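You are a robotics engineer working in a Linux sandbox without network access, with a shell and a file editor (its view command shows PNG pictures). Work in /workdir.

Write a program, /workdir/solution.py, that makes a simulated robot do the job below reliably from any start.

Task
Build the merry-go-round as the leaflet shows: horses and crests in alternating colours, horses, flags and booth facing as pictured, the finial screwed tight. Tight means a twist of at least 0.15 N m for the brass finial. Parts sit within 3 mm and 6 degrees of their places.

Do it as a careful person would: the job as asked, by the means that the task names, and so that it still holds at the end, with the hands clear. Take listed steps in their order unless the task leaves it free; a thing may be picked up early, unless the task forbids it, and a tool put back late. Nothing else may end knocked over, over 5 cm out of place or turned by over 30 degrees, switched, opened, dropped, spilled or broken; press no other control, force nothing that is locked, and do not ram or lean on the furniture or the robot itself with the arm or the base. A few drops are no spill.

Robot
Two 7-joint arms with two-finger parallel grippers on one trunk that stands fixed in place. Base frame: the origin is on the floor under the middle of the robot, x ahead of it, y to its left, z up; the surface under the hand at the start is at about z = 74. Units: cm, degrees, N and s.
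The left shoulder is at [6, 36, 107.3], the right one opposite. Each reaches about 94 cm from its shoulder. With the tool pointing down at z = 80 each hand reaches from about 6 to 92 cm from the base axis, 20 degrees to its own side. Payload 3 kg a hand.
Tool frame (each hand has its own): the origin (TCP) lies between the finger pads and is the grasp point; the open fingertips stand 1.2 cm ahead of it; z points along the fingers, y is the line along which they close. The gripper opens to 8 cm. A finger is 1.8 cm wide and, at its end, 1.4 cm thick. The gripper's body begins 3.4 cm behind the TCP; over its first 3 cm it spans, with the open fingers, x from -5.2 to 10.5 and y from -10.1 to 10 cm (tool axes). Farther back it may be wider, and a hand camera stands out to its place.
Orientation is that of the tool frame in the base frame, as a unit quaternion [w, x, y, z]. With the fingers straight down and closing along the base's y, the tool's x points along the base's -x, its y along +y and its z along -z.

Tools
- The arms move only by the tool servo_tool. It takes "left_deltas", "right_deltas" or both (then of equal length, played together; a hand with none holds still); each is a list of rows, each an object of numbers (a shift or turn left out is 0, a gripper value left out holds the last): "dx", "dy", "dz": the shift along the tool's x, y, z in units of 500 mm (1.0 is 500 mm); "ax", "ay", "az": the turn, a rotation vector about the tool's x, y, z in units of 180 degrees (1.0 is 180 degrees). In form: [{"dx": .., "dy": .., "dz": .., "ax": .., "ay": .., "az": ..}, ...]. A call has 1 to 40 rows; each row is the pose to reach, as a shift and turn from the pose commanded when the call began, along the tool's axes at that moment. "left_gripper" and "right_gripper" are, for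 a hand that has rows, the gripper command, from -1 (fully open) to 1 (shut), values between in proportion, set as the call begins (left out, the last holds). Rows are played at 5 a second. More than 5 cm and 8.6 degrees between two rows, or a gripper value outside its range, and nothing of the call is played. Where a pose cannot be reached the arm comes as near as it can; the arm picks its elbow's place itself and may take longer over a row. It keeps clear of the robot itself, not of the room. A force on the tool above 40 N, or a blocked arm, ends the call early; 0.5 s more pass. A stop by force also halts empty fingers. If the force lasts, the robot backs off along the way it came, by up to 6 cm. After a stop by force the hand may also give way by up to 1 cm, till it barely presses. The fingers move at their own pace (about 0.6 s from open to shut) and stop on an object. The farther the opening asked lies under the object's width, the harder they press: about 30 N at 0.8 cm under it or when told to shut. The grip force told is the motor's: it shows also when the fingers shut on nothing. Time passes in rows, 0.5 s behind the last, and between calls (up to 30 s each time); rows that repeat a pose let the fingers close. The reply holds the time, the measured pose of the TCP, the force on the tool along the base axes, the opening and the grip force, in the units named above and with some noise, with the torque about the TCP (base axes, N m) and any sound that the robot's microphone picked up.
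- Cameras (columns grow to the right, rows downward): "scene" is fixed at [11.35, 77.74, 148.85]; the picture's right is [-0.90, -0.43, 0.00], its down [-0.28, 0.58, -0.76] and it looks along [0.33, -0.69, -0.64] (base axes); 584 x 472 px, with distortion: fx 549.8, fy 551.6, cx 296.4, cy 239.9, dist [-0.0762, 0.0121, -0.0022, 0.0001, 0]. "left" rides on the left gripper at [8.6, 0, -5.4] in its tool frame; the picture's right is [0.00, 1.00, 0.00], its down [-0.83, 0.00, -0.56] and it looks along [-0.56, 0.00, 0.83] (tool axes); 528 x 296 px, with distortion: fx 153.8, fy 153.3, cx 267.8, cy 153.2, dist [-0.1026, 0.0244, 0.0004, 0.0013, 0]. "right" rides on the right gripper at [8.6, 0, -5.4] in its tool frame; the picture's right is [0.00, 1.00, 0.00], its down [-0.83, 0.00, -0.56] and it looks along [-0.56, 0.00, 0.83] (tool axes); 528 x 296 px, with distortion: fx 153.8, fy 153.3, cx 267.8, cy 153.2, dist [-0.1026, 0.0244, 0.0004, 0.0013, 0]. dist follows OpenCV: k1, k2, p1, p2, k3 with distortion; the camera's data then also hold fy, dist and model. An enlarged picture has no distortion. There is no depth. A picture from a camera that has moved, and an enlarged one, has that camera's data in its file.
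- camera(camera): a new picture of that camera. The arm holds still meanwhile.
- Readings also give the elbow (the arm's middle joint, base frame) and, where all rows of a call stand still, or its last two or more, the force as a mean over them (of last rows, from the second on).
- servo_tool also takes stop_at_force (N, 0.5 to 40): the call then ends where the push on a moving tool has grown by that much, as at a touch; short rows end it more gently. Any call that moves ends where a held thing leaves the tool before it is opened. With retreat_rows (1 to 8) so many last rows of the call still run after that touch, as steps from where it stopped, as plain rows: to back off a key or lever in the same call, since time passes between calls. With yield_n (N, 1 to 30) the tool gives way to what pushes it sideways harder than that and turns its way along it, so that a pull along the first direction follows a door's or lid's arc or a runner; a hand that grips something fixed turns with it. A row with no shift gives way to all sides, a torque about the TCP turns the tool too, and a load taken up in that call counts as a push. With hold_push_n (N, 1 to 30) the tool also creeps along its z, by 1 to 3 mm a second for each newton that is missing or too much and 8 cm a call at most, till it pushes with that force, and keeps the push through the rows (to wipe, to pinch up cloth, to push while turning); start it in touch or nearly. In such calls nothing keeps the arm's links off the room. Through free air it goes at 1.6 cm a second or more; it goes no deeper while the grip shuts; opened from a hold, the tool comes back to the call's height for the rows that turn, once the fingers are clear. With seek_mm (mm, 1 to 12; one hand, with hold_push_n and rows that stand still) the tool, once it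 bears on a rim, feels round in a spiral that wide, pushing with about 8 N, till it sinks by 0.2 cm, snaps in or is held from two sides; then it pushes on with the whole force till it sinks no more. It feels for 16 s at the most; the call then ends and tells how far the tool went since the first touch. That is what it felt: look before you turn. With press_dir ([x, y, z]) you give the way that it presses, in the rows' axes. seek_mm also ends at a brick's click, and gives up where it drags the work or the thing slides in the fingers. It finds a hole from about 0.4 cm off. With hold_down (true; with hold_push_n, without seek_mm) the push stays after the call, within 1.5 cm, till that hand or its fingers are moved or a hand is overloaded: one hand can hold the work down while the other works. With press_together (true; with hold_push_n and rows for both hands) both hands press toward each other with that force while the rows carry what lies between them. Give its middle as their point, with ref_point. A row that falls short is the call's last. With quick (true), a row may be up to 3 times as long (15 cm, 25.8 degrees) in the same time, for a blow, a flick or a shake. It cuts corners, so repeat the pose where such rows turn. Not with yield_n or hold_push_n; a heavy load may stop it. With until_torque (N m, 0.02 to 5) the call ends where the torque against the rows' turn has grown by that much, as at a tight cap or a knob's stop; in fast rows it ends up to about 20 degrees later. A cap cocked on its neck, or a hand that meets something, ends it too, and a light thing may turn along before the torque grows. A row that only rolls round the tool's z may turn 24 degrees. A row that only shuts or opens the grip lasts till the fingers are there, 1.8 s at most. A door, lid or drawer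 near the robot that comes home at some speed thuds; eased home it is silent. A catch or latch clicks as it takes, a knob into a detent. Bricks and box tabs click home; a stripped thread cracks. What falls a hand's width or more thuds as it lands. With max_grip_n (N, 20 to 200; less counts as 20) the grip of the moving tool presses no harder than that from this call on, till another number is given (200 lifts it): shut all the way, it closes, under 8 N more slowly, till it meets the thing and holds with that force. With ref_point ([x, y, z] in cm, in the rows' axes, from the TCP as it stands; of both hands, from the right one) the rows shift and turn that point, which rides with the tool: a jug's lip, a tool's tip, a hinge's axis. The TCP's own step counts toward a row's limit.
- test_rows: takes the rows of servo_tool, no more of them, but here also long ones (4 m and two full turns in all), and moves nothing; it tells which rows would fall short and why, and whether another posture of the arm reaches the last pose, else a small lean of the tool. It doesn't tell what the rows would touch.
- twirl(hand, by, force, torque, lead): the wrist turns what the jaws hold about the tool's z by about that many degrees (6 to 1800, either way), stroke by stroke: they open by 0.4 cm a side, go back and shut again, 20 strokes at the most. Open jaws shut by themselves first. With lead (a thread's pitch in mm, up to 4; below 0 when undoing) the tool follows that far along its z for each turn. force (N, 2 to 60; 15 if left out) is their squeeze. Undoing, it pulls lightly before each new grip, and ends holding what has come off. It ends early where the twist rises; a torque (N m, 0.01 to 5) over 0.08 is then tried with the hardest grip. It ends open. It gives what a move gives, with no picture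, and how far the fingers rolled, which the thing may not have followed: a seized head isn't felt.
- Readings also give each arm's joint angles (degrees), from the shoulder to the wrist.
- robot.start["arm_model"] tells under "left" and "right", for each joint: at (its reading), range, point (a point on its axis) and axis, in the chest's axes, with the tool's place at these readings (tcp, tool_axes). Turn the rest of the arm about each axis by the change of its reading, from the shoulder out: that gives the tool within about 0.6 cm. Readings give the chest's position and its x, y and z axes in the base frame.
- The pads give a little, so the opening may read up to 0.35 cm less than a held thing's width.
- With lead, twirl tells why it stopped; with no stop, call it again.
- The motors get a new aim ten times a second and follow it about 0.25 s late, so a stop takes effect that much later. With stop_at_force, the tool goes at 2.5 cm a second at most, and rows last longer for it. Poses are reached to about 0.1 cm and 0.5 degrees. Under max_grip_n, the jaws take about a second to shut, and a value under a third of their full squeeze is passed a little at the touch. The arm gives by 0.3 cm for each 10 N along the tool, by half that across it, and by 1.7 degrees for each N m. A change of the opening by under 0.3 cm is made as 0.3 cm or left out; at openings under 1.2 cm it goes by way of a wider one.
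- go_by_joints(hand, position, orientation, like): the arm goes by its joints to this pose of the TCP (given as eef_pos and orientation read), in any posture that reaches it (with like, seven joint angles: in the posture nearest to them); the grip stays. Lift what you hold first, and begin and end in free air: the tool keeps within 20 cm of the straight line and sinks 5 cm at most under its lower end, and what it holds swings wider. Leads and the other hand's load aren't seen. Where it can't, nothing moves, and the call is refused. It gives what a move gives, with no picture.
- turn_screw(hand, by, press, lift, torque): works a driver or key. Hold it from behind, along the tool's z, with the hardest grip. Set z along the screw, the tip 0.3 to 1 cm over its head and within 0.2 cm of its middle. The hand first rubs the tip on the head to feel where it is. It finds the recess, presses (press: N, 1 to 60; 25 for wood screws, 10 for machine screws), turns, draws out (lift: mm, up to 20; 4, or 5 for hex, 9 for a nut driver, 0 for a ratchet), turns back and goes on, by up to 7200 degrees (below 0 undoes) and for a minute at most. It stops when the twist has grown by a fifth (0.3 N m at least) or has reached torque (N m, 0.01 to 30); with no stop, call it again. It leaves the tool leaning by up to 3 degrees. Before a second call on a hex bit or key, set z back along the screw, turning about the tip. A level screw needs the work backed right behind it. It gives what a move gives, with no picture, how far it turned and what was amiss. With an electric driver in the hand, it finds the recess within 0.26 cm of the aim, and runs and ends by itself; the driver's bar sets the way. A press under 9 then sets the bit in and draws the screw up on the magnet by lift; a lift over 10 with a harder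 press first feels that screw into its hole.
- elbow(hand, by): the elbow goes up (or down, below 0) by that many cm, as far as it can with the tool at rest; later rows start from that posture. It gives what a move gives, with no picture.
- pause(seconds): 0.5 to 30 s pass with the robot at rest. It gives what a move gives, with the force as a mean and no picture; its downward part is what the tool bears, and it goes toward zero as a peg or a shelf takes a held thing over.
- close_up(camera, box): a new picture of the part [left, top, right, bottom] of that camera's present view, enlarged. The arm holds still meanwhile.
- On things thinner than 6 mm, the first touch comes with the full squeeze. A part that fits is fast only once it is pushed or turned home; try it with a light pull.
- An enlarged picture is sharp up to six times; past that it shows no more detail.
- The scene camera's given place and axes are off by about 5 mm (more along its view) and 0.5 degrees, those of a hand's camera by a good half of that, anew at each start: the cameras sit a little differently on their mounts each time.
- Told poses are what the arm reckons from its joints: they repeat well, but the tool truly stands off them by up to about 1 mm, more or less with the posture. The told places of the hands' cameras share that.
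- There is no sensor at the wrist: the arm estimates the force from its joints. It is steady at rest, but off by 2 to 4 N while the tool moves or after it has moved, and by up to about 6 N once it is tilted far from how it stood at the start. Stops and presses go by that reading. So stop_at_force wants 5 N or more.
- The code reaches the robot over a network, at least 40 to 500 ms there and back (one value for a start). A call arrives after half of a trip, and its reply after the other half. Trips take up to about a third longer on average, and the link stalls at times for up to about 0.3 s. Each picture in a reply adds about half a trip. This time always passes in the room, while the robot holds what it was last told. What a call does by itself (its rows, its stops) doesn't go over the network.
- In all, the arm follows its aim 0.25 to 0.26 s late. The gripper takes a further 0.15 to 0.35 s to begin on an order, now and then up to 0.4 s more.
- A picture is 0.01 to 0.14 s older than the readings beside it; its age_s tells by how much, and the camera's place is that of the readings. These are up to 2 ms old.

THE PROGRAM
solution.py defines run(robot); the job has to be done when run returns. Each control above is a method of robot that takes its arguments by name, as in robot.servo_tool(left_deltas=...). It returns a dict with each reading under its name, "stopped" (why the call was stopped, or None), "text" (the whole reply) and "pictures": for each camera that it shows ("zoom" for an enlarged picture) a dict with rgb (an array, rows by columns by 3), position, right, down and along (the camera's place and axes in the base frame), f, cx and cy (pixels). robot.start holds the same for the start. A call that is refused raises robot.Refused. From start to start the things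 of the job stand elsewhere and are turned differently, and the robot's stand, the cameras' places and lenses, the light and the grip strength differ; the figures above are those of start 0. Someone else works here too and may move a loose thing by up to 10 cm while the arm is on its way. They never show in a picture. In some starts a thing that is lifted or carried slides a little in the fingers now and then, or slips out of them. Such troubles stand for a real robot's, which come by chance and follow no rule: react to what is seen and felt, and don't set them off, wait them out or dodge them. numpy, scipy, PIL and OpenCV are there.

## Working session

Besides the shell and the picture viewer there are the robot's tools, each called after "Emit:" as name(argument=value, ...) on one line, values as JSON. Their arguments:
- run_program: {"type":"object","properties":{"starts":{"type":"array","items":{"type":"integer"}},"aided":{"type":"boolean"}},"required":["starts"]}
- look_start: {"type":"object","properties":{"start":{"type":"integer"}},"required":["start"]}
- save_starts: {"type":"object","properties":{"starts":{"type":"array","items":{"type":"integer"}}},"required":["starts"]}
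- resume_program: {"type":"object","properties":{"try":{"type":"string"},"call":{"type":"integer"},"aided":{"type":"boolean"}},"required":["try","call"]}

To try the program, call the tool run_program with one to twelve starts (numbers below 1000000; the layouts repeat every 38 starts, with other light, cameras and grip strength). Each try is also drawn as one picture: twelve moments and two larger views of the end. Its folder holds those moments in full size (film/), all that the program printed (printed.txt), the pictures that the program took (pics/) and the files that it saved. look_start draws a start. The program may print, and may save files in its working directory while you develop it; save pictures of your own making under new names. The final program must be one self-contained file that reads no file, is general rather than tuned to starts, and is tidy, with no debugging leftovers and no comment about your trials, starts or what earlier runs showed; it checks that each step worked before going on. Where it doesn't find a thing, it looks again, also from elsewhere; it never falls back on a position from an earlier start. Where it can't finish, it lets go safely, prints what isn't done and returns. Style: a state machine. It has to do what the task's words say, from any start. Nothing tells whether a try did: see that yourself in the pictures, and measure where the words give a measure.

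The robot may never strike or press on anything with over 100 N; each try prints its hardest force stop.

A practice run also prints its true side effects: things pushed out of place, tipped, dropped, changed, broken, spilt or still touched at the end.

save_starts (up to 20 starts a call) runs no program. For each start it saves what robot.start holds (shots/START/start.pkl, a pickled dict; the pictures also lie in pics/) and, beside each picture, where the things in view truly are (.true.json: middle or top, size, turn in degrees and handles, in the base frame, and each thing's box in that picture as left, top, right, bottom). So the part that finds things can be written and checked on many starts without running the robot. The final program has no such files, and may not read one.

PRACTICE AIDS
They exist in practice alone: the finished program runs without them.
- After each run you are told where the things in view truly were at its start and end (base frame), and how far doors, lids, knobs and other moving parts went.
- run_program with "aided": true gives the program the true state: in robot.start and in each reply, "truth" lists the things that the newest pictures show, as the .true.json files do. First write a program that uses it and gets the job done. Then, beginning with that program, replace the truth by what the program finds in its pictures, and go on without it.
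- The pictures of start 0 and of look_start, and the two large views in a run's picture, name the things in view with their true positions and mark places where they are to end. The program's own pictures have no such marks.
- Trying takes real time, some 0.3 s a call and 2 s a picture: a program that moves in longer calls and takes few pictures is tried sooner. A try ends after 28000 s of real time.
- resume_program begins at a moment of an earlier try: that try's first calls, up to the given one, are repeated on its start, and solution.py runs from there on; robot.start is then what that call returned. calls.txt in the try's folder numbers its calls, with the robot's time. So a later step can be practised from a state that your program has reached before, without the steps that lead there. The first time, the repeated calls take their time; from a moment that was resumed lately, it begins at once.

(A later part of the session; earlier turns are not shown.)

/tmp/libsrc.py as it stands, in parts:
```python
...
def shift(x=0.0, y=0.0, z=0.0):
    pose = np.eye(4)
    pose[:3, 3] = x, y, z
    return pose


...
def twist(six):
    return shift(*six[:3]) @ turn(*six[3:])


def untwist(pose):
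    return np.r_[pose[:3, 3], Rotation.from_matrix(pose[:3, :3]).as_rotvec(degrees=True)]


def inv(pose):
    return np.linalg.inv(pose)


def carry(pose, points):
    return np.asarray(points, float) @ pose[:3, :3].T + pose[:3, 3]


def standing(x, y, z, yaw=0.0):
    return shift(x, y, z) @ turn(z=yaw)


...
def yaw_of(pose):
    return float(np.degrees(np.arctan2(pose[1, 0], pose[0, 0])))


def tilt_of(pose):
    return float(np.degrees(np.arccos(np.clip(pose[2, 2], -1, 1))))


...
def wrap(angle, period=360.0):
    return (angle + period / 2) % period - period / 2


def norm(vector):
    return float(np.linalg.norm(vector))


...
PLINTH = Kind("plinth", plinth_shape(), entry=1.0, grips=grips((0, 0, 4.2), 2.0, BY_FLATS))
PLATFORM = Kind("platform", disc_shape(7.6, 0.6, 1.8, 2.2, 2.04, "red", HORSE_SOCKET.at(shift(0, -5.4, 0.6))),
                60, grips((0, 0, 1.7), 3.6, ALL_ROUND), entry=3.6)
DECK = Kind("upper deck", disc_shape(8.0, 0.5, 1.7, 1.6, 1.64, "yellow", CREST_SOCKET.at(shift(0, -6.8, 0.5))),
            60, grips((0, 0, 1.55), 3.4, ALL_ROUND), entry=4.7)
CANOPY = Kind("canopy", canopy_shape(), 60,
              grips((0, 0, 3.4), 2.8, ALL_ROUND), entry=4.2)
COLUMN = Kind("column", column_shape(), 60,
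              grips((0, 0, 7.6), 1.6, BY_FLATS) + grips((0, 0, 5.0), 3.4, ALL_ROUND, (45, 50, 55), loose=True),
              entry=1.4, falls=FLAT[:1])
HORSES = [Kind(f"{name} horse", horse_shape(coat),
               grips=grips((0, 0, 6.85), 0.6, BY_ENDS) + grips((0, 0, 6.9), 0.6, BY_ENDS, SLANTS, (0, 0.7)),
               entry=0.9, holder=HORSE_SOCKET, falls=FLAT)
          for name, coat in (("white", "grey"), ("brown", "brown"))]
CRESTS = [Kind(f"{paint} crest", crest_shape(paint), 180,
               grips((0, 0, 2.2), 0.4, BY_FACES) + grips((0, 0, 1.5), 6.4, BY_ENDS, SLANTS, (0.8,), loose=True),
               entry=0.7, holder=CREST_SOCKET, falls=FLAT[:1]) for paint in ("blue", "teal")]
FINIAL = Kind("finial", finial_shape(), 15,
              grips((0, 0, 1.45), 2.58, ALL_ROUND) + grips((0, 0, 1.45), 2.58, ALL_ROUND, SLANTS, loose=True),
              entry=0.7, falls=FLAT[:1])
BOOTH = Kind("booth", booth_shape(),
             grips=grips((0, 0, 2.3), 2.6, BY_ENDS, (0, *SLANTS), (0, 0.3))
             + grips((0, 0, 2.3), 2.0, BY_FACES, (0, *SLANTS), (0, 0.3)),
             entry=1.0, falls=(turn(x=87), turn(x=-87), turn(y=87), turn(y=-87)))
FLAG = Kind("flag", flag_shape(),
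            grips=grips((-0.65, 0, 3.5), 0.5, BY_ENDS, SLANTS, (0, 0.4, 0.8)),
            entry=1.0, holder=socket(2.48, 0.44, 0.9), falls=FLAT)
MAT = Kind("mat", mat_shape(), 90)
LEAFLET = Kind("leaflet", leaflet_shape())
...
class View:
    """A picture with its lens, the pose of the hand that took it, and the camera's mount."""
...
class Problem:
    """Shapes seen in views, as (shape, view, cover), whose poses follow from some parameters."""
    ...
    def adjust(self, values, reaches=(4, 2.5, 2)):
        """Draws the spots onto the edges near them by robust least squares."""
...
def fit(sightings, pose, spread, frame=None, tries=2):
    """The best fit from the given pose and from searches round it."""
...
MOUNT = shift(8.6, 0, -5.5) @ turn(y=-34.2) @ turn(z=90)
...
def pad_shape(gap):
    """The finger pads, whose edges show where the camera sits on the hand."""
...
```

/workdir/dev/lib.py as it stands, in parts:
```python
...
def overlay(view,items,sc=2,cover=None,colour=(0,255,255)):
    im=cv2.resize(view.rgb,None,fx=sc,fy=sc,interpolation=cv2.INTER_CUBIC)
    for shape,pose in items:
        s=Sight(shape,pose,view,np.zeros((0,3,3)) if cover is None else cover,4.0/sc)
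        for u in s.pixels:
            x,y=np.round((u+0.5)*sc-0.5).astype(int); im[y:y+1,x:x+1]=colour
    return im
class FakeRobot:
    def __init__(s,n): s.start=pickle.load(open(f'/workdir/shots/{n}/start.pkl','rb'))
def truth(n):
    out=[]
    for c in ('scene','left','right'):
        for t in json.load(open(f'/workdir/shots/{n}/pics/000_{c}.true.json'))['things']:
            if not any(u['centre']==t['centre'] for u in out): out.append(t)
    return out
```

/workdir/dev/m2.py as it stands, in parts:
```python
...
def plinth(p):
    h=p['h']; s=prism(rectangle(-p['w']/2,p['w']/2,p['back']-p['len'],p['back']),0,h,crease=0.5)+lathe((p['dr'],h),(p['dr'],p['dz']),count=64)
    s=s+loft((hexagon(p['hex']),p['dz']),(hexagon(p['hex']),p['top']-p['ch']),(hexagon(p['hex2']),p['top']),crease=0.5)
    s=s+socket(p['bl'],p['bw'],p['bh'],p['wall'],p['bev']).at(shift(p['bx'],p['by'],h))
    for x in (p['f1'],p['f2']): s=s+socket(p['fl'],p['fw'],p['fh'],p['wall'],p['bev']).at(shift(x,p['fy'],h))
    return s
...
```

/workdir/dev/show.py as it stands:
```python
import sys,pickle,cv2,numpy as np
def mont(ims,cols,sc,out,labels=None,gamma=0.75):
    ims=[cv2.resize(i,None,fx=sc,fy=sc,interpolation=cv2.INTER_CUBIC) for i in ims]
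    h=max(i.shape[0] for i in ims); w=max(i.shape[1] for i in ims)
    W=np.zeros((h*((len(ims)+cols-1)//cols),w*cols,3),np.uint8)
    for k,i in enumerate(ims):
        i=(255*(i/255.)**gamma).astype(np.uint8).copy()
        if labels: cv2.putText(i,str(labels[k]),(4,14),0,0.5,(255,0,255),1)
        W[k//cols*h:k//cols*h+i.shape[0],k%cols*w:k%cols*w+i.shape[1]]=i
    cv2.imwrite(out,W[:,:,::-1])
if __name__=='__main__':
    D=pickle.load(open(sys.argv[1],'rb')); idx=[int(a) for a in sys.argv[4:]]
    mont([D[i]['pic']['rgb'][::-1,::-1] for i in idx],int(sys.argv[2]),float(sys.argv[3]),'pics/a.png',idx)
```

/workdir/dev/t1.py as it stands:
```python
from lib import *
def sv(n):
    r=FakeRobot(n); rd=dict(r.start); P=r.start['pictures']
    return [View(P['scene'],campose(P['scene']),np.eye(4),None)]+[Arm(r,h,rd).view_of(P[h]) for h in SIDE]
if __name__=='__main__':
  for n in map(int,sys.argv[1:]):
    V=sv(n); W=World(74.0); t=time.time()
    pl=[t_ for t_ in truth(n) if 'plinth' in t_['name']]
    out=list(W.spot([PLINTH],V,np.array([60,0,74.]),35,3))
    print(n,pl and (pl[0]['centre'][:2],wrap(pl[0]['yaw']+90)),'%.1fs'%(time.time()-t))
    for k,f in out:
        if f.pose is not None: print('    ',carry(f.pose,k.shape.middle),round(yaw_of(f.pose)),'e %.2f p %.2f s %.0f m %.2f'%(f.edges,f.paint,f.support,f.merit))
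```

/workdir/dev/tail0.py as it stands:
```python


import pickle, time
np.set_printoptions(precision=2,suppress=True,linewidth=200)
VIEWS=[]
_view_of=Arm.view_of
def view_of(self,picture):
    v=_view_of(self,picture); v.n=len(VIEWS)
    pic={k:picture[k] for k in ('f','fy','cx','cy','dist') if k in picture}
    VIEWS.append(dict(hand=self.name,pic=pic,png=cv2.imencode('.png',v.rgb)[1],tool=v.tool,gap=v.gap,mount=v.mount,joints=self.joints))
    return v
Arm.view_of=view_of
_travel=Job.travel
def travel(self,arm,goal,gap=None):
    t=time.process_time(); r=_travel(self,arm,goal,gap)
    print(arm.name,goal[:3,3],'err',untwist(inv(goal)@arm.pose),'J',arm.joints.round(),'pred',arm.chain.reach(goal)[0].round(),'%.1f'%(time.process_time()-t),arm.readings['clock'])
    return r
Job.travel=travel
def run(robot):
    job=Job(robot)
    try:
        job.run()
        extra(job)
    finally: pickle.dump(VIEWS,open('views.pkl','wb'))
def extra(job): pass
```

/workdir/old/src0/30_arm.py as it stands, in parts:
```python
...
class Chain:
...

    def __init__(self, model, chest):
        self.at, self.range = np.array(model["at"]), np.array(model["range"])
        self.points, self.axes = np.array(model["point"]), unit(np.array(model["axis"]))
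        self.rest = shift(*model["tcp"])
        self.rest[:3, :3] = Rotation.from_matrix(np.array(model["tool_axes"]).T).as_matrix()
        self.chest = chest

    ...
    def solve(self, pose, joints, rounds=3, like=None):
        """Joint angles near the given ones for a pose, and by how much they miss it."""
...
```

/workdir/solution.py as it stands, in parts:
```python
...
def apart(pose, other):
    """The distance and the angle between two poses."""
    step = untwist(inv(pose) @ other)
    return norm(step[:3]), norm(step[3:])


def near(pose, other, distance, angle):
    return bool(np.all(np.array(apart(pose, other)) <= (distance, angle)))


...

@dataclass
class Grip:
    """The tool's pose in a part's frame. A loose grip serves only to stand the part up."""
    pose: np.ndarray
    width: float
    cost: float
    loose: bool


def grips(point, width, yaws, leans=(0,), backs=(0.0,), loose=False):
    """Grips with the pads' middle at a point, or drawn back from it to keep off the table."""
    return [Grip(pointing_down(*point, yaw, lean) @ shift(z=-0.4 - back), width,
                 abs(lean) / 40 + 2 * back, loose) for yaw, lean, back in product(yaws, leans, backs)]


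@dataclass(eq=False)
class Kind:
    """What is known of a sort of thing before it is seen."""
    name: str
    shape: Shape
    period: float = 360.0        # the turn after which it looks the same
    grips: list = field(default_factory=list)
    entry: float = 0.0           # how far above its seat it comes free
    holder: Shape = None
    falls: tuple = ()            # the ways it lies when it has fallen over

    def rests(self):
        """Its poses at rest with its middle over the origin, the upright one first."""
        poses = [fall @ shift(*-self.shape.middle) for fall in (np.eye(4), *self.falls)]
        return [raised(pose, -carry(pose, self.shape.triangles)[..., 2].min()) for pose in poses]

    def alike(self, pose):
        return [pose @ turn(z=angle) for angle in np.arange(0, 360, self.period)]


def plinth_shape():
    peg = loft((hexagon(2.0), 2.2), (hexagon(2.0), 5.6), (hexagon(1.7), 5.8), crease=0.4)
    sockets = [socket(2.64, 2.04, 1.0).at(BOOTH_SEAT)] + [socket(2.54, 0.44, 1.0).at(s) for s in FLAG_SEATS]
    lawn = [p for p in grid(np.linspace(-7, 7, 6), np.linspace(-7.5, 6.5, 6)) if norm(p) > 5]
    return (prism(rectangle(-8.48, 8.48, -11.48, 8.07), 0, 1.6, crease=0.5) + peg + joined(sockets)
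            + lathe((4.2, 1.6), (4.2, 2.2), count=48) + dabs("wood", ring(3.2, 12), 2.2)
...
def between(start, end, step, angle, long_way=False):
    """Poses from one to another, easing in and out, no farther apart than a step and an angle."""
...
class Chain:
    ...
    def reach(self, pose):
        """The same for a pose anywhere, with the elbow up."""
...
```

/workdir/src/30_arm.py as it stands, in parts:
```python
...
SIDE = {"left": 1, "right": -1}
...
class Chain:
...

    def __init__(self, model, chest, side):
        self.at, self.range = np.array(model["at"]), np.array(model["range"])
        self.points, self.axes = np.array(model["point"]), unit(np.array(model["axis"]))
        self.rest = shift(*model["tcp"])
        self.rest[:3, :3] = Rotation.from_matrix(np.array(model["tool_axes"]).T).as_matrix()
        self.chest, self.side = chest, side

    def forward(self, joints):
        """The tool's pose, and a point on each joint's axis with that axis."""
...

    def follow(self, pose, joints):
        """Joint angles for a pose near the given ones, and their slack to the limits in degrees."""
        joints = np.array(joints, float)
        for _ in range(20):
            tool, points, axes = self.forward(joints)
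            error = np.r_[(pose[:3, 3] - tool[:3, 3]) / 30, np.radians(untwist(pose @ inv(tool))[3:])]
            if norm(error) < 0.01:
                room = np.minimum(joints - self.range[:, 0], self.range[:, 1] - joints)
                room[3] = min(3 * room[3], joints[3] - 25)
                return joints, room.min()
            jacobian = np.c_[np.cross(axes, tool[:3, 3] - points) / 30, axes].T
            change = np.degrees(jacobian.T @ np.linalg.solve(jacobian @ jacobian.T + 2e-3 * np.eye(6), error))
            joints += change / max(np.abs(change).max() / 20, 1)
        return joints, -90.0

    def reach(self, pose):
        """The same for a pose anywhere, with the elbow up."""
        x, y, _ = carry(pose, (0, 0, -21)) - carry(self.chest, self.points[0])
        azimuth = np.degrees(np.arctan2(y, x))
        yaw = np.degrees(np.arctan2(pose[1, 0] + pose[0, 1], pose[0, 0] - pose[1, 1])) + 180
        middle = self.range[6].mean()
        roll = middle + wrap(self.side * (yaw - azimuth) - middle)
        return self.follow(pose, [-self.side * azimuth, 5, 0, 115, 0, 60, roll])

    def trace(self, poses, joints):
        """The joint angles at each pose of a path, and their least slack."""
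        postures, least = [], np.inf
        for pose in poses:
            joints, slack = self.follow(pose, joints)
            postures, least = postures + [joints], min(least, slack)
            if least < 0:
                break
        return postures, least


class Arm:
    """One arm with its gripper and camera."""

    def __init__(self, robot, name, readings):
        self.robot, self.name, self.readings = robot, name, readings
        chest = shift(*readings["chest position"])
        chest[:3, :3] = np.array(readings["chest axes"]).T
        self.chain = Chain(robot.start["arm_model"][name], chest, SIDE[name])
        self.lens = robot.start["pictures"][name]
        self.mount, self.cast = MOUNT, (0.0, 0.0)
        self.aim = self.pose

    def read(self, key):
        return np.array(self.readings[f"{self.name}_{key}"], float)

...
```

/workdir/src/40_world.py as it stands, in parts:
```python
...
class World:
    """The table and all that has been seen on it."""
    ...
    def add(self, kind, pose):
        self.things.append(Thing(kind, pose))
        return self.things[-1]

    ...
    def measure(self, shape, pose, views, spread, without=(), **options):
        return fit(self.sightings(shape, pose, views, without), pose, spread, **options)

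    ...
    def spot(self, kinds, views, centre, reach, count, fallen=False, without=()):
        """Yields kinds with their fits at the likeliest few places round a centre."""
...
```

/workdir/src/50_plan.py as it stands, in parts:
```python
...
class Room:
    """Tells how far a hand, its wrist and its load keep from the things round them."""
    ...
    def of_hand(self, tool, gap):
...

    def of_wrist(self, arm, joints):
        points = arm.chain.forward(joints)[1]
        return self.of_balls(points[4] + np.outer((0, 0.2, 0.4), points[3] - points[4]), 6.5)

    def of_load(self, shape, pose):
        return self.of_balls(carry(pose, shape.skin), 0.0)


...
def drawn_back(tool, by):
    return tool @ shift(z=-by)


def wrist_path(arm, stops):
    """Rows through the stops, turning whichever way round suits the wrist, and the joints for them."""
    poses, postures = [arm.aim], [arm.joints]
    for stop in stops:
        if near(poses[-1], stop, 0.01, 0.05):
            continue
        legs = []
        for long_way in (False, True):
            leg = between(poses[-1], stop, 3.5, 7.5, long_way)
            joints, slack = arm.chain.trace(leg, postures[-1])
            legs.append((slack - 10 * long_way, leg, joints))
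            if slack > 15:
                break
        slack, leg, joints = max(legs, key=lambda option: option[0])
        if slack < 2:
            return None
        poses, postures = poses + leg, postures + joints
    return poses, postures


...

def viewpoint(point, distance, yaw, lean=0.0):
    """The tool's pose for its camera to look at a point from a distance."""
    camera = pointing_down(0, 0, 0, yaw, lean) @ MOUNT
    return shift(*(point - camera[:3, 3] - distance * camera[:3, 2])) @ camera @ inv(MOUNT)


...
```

```bash
cd /workdir && python - <<'E'
s=open('src/30_arm.py').read()
i=s.index('    def follow(self'); j=s.index('class Arm:')
s=s[:i]+'''    def follow(self, pose, joints):
        """The joint angles for a pose that the least motion leads to, or None."""
        low, high = self.range.T
        for _ in range(12):
            tool, points, axes = self.forward(joints)
            error = np.r_[(pose[:3, 3] - tool[:3, 3]) / 30, np.radians(untwist(pose @ inv(tool))[3:])]
            if norm(error) < 0.005:
                return joints
            jacobian = np.c_[np.cross(axes, tool[:3, 3] - points) / 30, axes].T
            for _ in range(2):
                change = np.degrees(jacobian.T @ np.linalg.solve(jacobian @ jacobian.T + 1e-3 * np.eye(6), error))
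                jacobian[:, ((joints <= low) & (change < 0)) | ((joints >= high) & (change > 0))] = 0
            joints = np.clip(joints + np.clip(change, -15, 15), low, high)
        return None

    def strain(self, joints):
        """Grows from zero as joints near their limits or the arm stretches out."""
        slack = np.minimum(joints - self.range[:, 0], self.range[:, 1] - joints)
        slack[3] = min(2 * slack[3], (joints[3] - 30) / 2)
        return float((np.maximum(1 - slack / 20, 0) ** 2).sum())

    def trace(self, poses, joints):
        """The joint angles at each pose of a path, or None if the arm cannot follow it."""
        postures = []
        for pose in poses:
            joints = self.follow(pose, joints)
            if joints is None:
                return None
            postures.append(joints)
        return postures


'''+s[j:]
s=s.replace("def __init__(self, model, chest, side):","def __init__(self, model, chest):").replace("self.chest, self.side = chest, side","self.chest = chest").replace(", chest, SIDE[name])",", chest)")
open('src/30_arm.py','w').write(s)
E
cat >> dev/lib.py <<'E'
def loadviews(run):
    d=glob.glob(f'/workdir/runs/{run:03d}_*')[0]; out=[]
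    for r in pickle.load(open(d+'/views.pkl','rb')):
        v=View({**r['pic'],'rgb':cv2.imdecode(r['png'],1)},r['tool'],r['mount'],r['gap'],r.get('cast',(0,0))); v.hand=r['hand']; v.joints=r['joints']; out.append(v)
    return out
E
cd dev && python - <<'E'
from lib import *
V=loadviews(9); print(len(V))
mont([v.rgb[::-1,::-1] for v in V[2:]],4,0.9,'../pics/a.png',list(range(2,len(V))))
E
```

```text
22
```

View /workdir/pics/a.png

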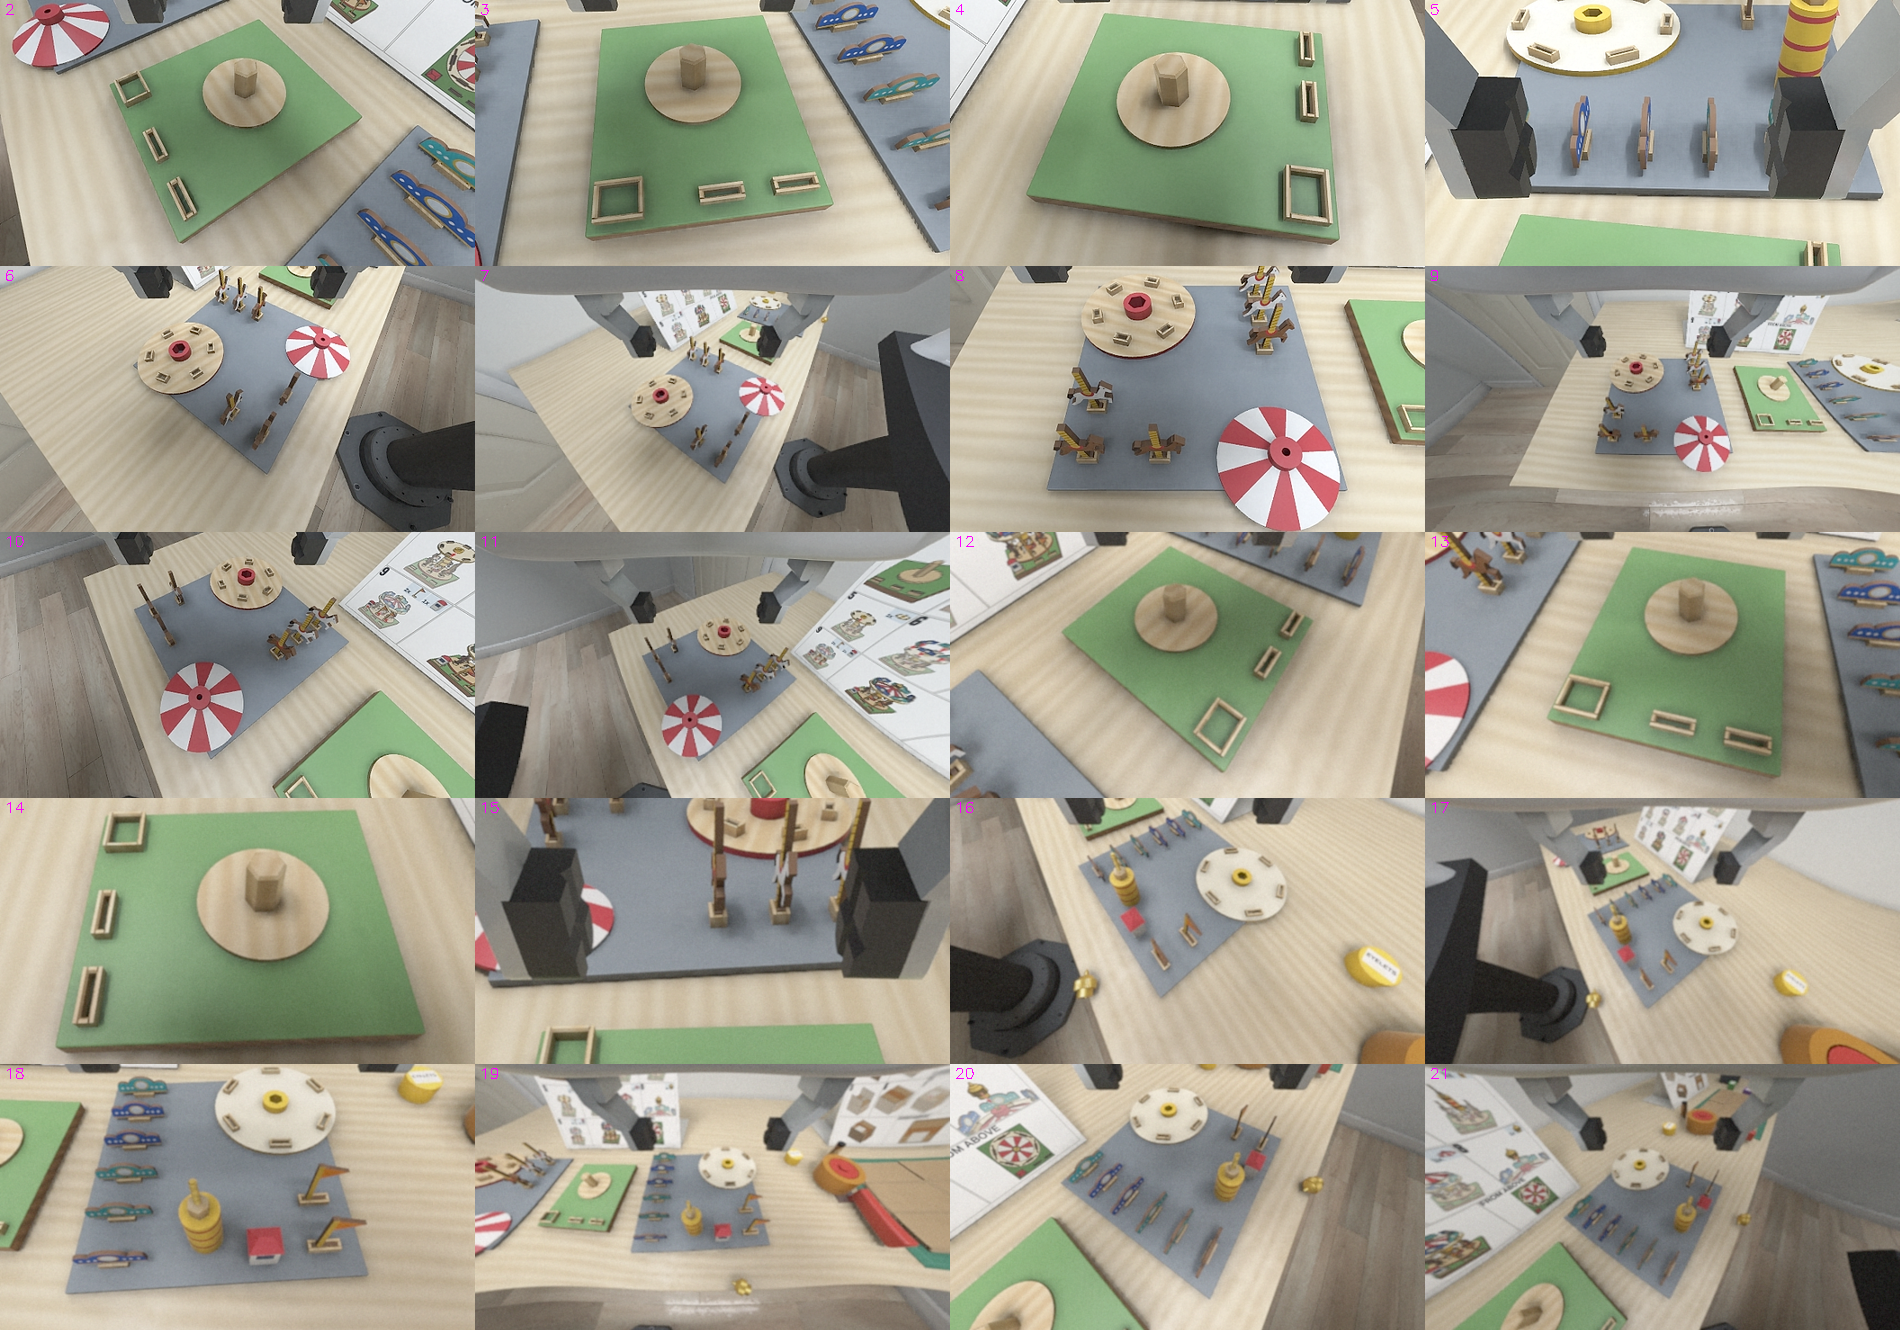

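```bash
cd /workdir && cat >> src/40_world.py <<'E'


def find_mount(world, plinth, views, pad_view):
    """Fits where a camera sits on its hand, together with the plinth's pose. Changes the views."""
    pads = [(pad_shape(pad_view.gap), pad_view, np.zeros((0, 3, 3)))]
    seen = fit(pads, pad_view.tool, (0.3, 0.3, 0.3, 0.1, 0.1, 0.1), tries=4).pose
    mount = inv(seen) @ pad_view.camera
    for view in (*views, pad_view):
        view.mount = mount
    sightings = world.sightings(PLINTH.shape, plinth.pose, views, [plinth])
    start = fit(sightings, plinth.pose, (0.5, 0.5, 0.4, 0.1, 0.1, 1.5)).pose

    def poses_for(values):
        poses = [start @ twist(values[:6])] * len(views) + [pad_view.tool]
        return [view.camera @ inv(twist(values[6:])) @ inv(view.camera) @ pose
                for view, pose in zip((*views, pad_view), poses)]

    spread = (0.3, 0.3, 0.3, 0.05, 0.05, 1, 0.15, 0.15, 0.15, 0.4, 0.4, 0.4)
    found = Problem(sightings + pads, poses_for, spread).adjust(np.zeros(12), (6, 4, 2.5, 2))
    found.pose = start @ twist(found.values[:6])
    return mount @ twist(found.values[6:]), found
E
cat > dev/t3.py <<'E'
from lib import *
from t1 import sv
def prep(run,verbose=True):
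    V=loadviews(run); n=int(glob.glob(f'/workdir/runs/{run:03d}_*')[0].split('start')[-1])%38
    W=World(74.0); T=truth(n); pl=[t for t in T if 'plinth' in t['name']][0]
    P=W.add(PLINTH,standing(pl['centre'][0]+0.3,pl['centre'][1]-.3,74,pl['yaw']+1)@shift(0,1.7,0))
    for h,k in (('left',2),('right',12)):
        t=time.time(); m,f=find_mount(W,P,V[k:k+3],V[k+3])
        for v in V:
            if v.hand==h: v.mount=m
        if verbose: print(h,untwist(inv(MOUNT)@m),carry(f.pose,PLINTH.shape.middle),yaw_of(f.pose).__round__(2),round(tilt_of(f.pose),2),'e %.2f p %.2f'%(f.edges,f.paint),'%.1fs'%(time.time()-t))
    P.pose=f.pose
    return V,W,P,T
if __name__=='__main__':
    V,W,P,T=prep(int(sys.argv[1])); c=P.middle
    def show(k,f):
        if f.pose is None: return
        m=carry(f.pose,k.shape.middle); d=min(T,key=lambda t:norm(m-t['centre']))
        print('  %-12s'%k.name,m,'yaw %4.0f tilt %3.0f e %.2f p %.2f s %4.0f m %.2f'%(yaw_of(f.pose),tilt_of(f.pose),f.edges,f.paint,f.support,f.merit),(d['name'],(m-d['centre']).round(2),round(wrap(yaw_of(f.pose)-d['yaw'],k.period))) if norm(m-d['centre'])<2 else '')
    t=time.time()
    f=W.measure(LEAFLET.shape,standing(c[0]+19,c[1],74,-90),[v for v in V[2:] if v.dist.any()],(3,5,0.2,0.3,0.3,7),tries=6); show(LEAFLET,f); W.add(LEAFLET,f.pose)
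    for side,vs,fams in ((1,V[6:12],([PLATFORM],[CANOPY],HORSES)),(-1,V[16:22],([DECK],[COLUMN],CRESTS,[FLAG],[BOOTH],[FINIAL]))):
        centre=c+(-1,30*side,-2)
        o=max((f for k,f in W.spot([MAT],vs,centre,12,2)),key=lambda f:f.merit); show(MAT,o); W.add(MAT,o.pose)
        for fam in fams:
            t=time.time(); want={HORSES[0]:6,CRESTS[0]:6,FLAG:2}.get(fam[0],1)
            for k,f in W.spot(fam,vs,centre,24,want+3,fallen=fam[0] in (BOOTH,FINIAL)):
                show(k,f)
                if f.merit>0.75: W.add(k,f.pose)
            print('%.1fs'%(time.time()-t))
    mont([overlay(v,[(t.kind.shape,t.pose) for t in W.things],1.5)[::-1,::-1] for v in V[6:12:2]+V[16:22:2]],2,1,'../pics/a.png')
E
cd dev && python t3.py 9
```

```text
left [-0.24  0.03 -0.04 -0.03  0.11 -0.04] [63.87 -2.06 76.88] -92.82 0.07 e 0.85 p 0.95 0.6s
right [ 0.05 -0.14  0.61 -0.1   0.1  -0.02] [63.88 -2.06 76.87] -92.8 0.04 e 0.75 p 0.97 0.6s
  leaflet      [90.08 -2.03 87.24] yaw  -92 tilt   0 e 0.93 p 0.74 s  328 m 1.26 
  mat          [63.81 26.85 74.38] yaw    0 tilt   1 e 0.65 p 0.71 s  990 m 1.00 
  platform     [72.3  34.46 75.7 ] yaw   14 tilt   0 e 0.82 p 0.89 s 1466 m 1.26 ('round platform', array([-0.  ,  0.06, -0.1 ]), 0)
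  platform     [50.1  17.81 75.27] yaw   56 tilt   1 e 0.18 p 0.55 s 1822 m 0.45 
1.6s
  canopy       [52.49 19.26 76.28] yaw   41 tilt   0 e 0.97 p 0.97 s 1121 m 1.44 
  canopy       [59.61 22.4  76.47] yaw   36 tilt   0 e 0.11 p 0.46 s  854 m 0.34 
  canopy       [85.55  3.27 75.73] yaw   -1 tilt   0 e 0.29 p 0.33 s  207 m 0.44 
  canopy       [64.03 18.83 76.36] yaw   39 tilt   0 e 0.21 p 0.35 s  935 m 0.37 
1.5s
  white horse  [75.18 18.47 78.53] yaw  -90 tilt   0 e 0.81 p 0.63 s  347 m 1.10 ('carousel horse', array([-0.02, -0.03, -0.07]), 0)
  white horse  [70.58 18.49 78.53] yaw  -88 tilt   0 e 0.81 p 0.66 s  378 m 1.11 ('carousel horse', array([-0.02, -0.01, -0.07]), 2)
  brown horse  [66.   18.49 78.52] yaw  -89 tilt   0 e 0.81 p 0.56 s  379 m 1.06 ('carousel horse', array([-0.  , -0.01, -0.08]), 1)
  white horse  [58.19 37.49 78.54] yaw  -90 tilt   0 e 0.82 p 0.55 s  358 m 1.07 ('carousel horse', array([-0.01,  0.09, -0.06]), 0)
  white horse  [53.   30.49 78.53] yaw  -90 tilt   0 e 0.89 p 0.29 s  340 m 1.00 ('carousel horse', array([-0.  ,  0.09, -0.07]), 0)
  white horse  [53.   37.49 78.54] yaw  -90 tilt   0 e 0.88 p 0.25 s  354 m 0.98 ('carousel horse', array([-0.  ,  0.09, -0.06]), 0)
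2.6s
  mat          [ 64.31 -29.17  74.35] yaw    3 tilt   1 e 0.67 p 0.77 s  997 m 1.04 
  upper deck   [ 75.57 -56.95  74.78] yaw    8 tilt   1 e 0.19 p 0.82 s 1384 m 0.60 
  upper deck   [ 72.96 -36.88  75.48] yaw   31 tilt   0 e 0.64 p 0.60 s 1542 m 0.93 ('upper deck', array([-0.04,  0.02, -0.02]), 0)
  upper deck   [ 43.27 -37.36  74.86] yaw    7 tilt   0 e 0.18 p 0.47 s 1858 m 0.41 
  upper deck   [ 54.88 -28.74  75.5 ] yaw   46 tilt   0 e 0.21 p 0.44 s 2078 m 0.42 
3.2s
  column       [ 53.44 -34.27  80.26] yaw   35 tilt   1 e 0.28 p 0.16 s  735 m 0.36 
0.5s
  teal crest   [ 75.41 -19.01  76.29] yaw   93 tilt   1 e 0.63 p 0.53 s  286 m 0.86 ('painted crest', array([ 0.01, -0.01, -0.01]), 0)
  blue crest   [ 70.88 -19.18  76.24] yaw   93 tilt   0 e 0.74 p 0.47 s  296 m 0.94 ('painted crest', array([-0.02,  0.02, -0.06]), 0)
  teal crest   [ 74.79 -22.02  76.3 ] yaw  102 tilt   0 e 0.35 p 0.16 s  285 m 0.42 
  blue crest   [ 70.44 -18.11  76.36] yaw  111 tilt   0 e 0.38 p 0.27 s  229 m 0.49 ('painted crest', array([-0.46,  1.09,  0.06]), 18)
  blue crest   [ 66.23 -19.45  76.3 ] yaw   94 tilt   1 e 0.74 p 0.37 s  305 m 0.89 ('painted crest', array([-0.07,  0.05, -0.  ]), 1)
  blue crest   [ 68.19 -20.83  76.32] yaw   56 tilt   0 e 0.27 p 0.15 s  243 m 0.33 
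  teal crest   [ 73.64 -17.05  76.27] yaw  160 tilt   0 e 0.34 p 0.36 s  169 m 0.49 
  blue crest   [ 65.52 -22.29  76.35] yaw   94 tilt   0 e 0.34 p 0.15 s  303 m 0.40 
  blue crest   [ 64.73 -18.86  76.3 ] yaw   46 tilt   0 e 0.33 p 0.23 s  251 m 0.43 ('painted crest', array([-1.57,  0.64,  0.  ]), -47)
2.8s
  flag         [ 53.49 -29.04  78.32] yaw  -88 tilt   1 e 0.46 p 0.22 s  263 m 0.56 
  flag         [ 54.3  -27.18  78.3 ] yaw   47 tilt   0 e 0.32 p 0.42 s  266 m 0.52 
  flag         [ 58.84 -40.18  78.3 ] yaw  -86 tilt   1 e 0.68 p 0.21 s  268 m 0.76 
0.9s
  booth        [ 55.53 -34.53  76.13] yaw  156 tilt  87 e 0.24 p 0.74 s  268 m 0.58 
  booth        [ 55.93 -34.39  76.09] yaw   -8 tilt  87 e 0.23 p 0.72 s  264 m 0.57 
  booth        [ 52.81 -33.29  76.15] yaw  115 tilt  87 e 0.27 p 0.69 s  300 m 0.59 
  booth        [ 53.09 -33.92  76.14] yaw  -75 tilt  87 e 0.35 p 0.39 s  312 m 0.52 
2.7s
  finial       [ 74.79 -56.59  75.31] yaw -146 tilt  90 e 0.40 p 0.86 s  165 m 0.78 
  finial       [ 44.23 -37.03  75.23] yaw  153 tilt  90 e 0.80 p 0.59 s  165 m 1.03 
  finial       [ 54.95 -28.66  75.99] yaw -168 tilt  90 e 0.37 p 0.65 s  181 m 0.66 
  finial       [ 54.86 -28.35  76.4 ] yaw   13 tilt   0 e 0.34 p 0.61 s  224 m 0.61 
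1.6s
```

```bash
cd /workdir && python - <<'E'
s=open('src/50_plan.py').read()
i=s.index('def wrist_path'); j=s.index('def viewpoint')
s=s[:i]+'''@dataclass
class Path:
    """Poses of the tool with the arm's joints at each."""
    poses: list
    postures: list
    strain: float = 0.0

    def on_to(self, chain, *stops):
        """This path continued through stops, turning whichever way round suits the wrist; or None."""
        path = self
        for stop in stops:
            if near(path.poses[-1], stop, 0.01, 0.05):
                continue
            options = []
            for long_way in (False, True):
                leg = between(path.poses[-1], stop, 3.5, 7.5, long_way)
                postures = chain.trace(leg, path.postures[-1])
                if postures:
                    strain = chain.strain(postures[-1]) + 0.2 * long_way
                    options.append(Path(path.poses + leg, path.postures + postures, max(path.strain, strain)))
                    if strain < 0.2:
                        break
            if not options:
                return None
            path = min(options, key=lambda option: option.strain)
        return path


def find_route(world, arm, goal, gap, load=None):
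    """The lowest way to a pose that keeps clear of everything."""
    room = Room(world, [load])

    def clearance(tool):
        spare = room.of_hand(tool, gap)
        return spare if load is None else min(spare, room.of_load(load.kind.shape, tool @ load.local))

    ends = [(tool, clearance(tool)) for tool in (arm.aim, goal)]

    def is_clear(tool, joints):
        wanted = min(1.5, *(spare - 0.2 + 0.05 * apart(tool, end)[0] for end, spare in ends))
        return clearance(tool) >= wanted and room.of_wrist(arm.chain, joints) > 0

    for lift, back, inward in sorted(product((0, 2, 4, 7, 11, 16, 22), (0, 6), (0, 10)), key=sum):
        first, last = drawn_back(arm.aim, back), drawn_back(goal, back)
        height = max(first[2, 3], last[2, 3]) + lift
        high = [shift(-inward, 0, height - tool[2, 3]) @ tool for tool in (first, last)]
        path = Path([arm.aim], [arm.joints]).on_to(arm.chain, first, *high, last, goal)
        if path and all(map(is_clear, path.poses[1:], path.postures[1:])):
            return path.poses[1:] + [goal]
    return None


'''+s[j:]
s=s.replace("def of_wrist(self, arm, joints):\n        points = arm.chain.forward","def of_wrist(self, chain, joints):\n        points = chain.forward")
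open('src/50_plan.py','w').write(s)
s=open('dev/tail0.py').read()
s=s.replace(",'pred',arm.chain.reach(goal)[0].round()","")
open('dev/tail0.py','w').write(s)
E
cat src/*.py dev/tail0.py > solution.py
```

```text
(no output)
```

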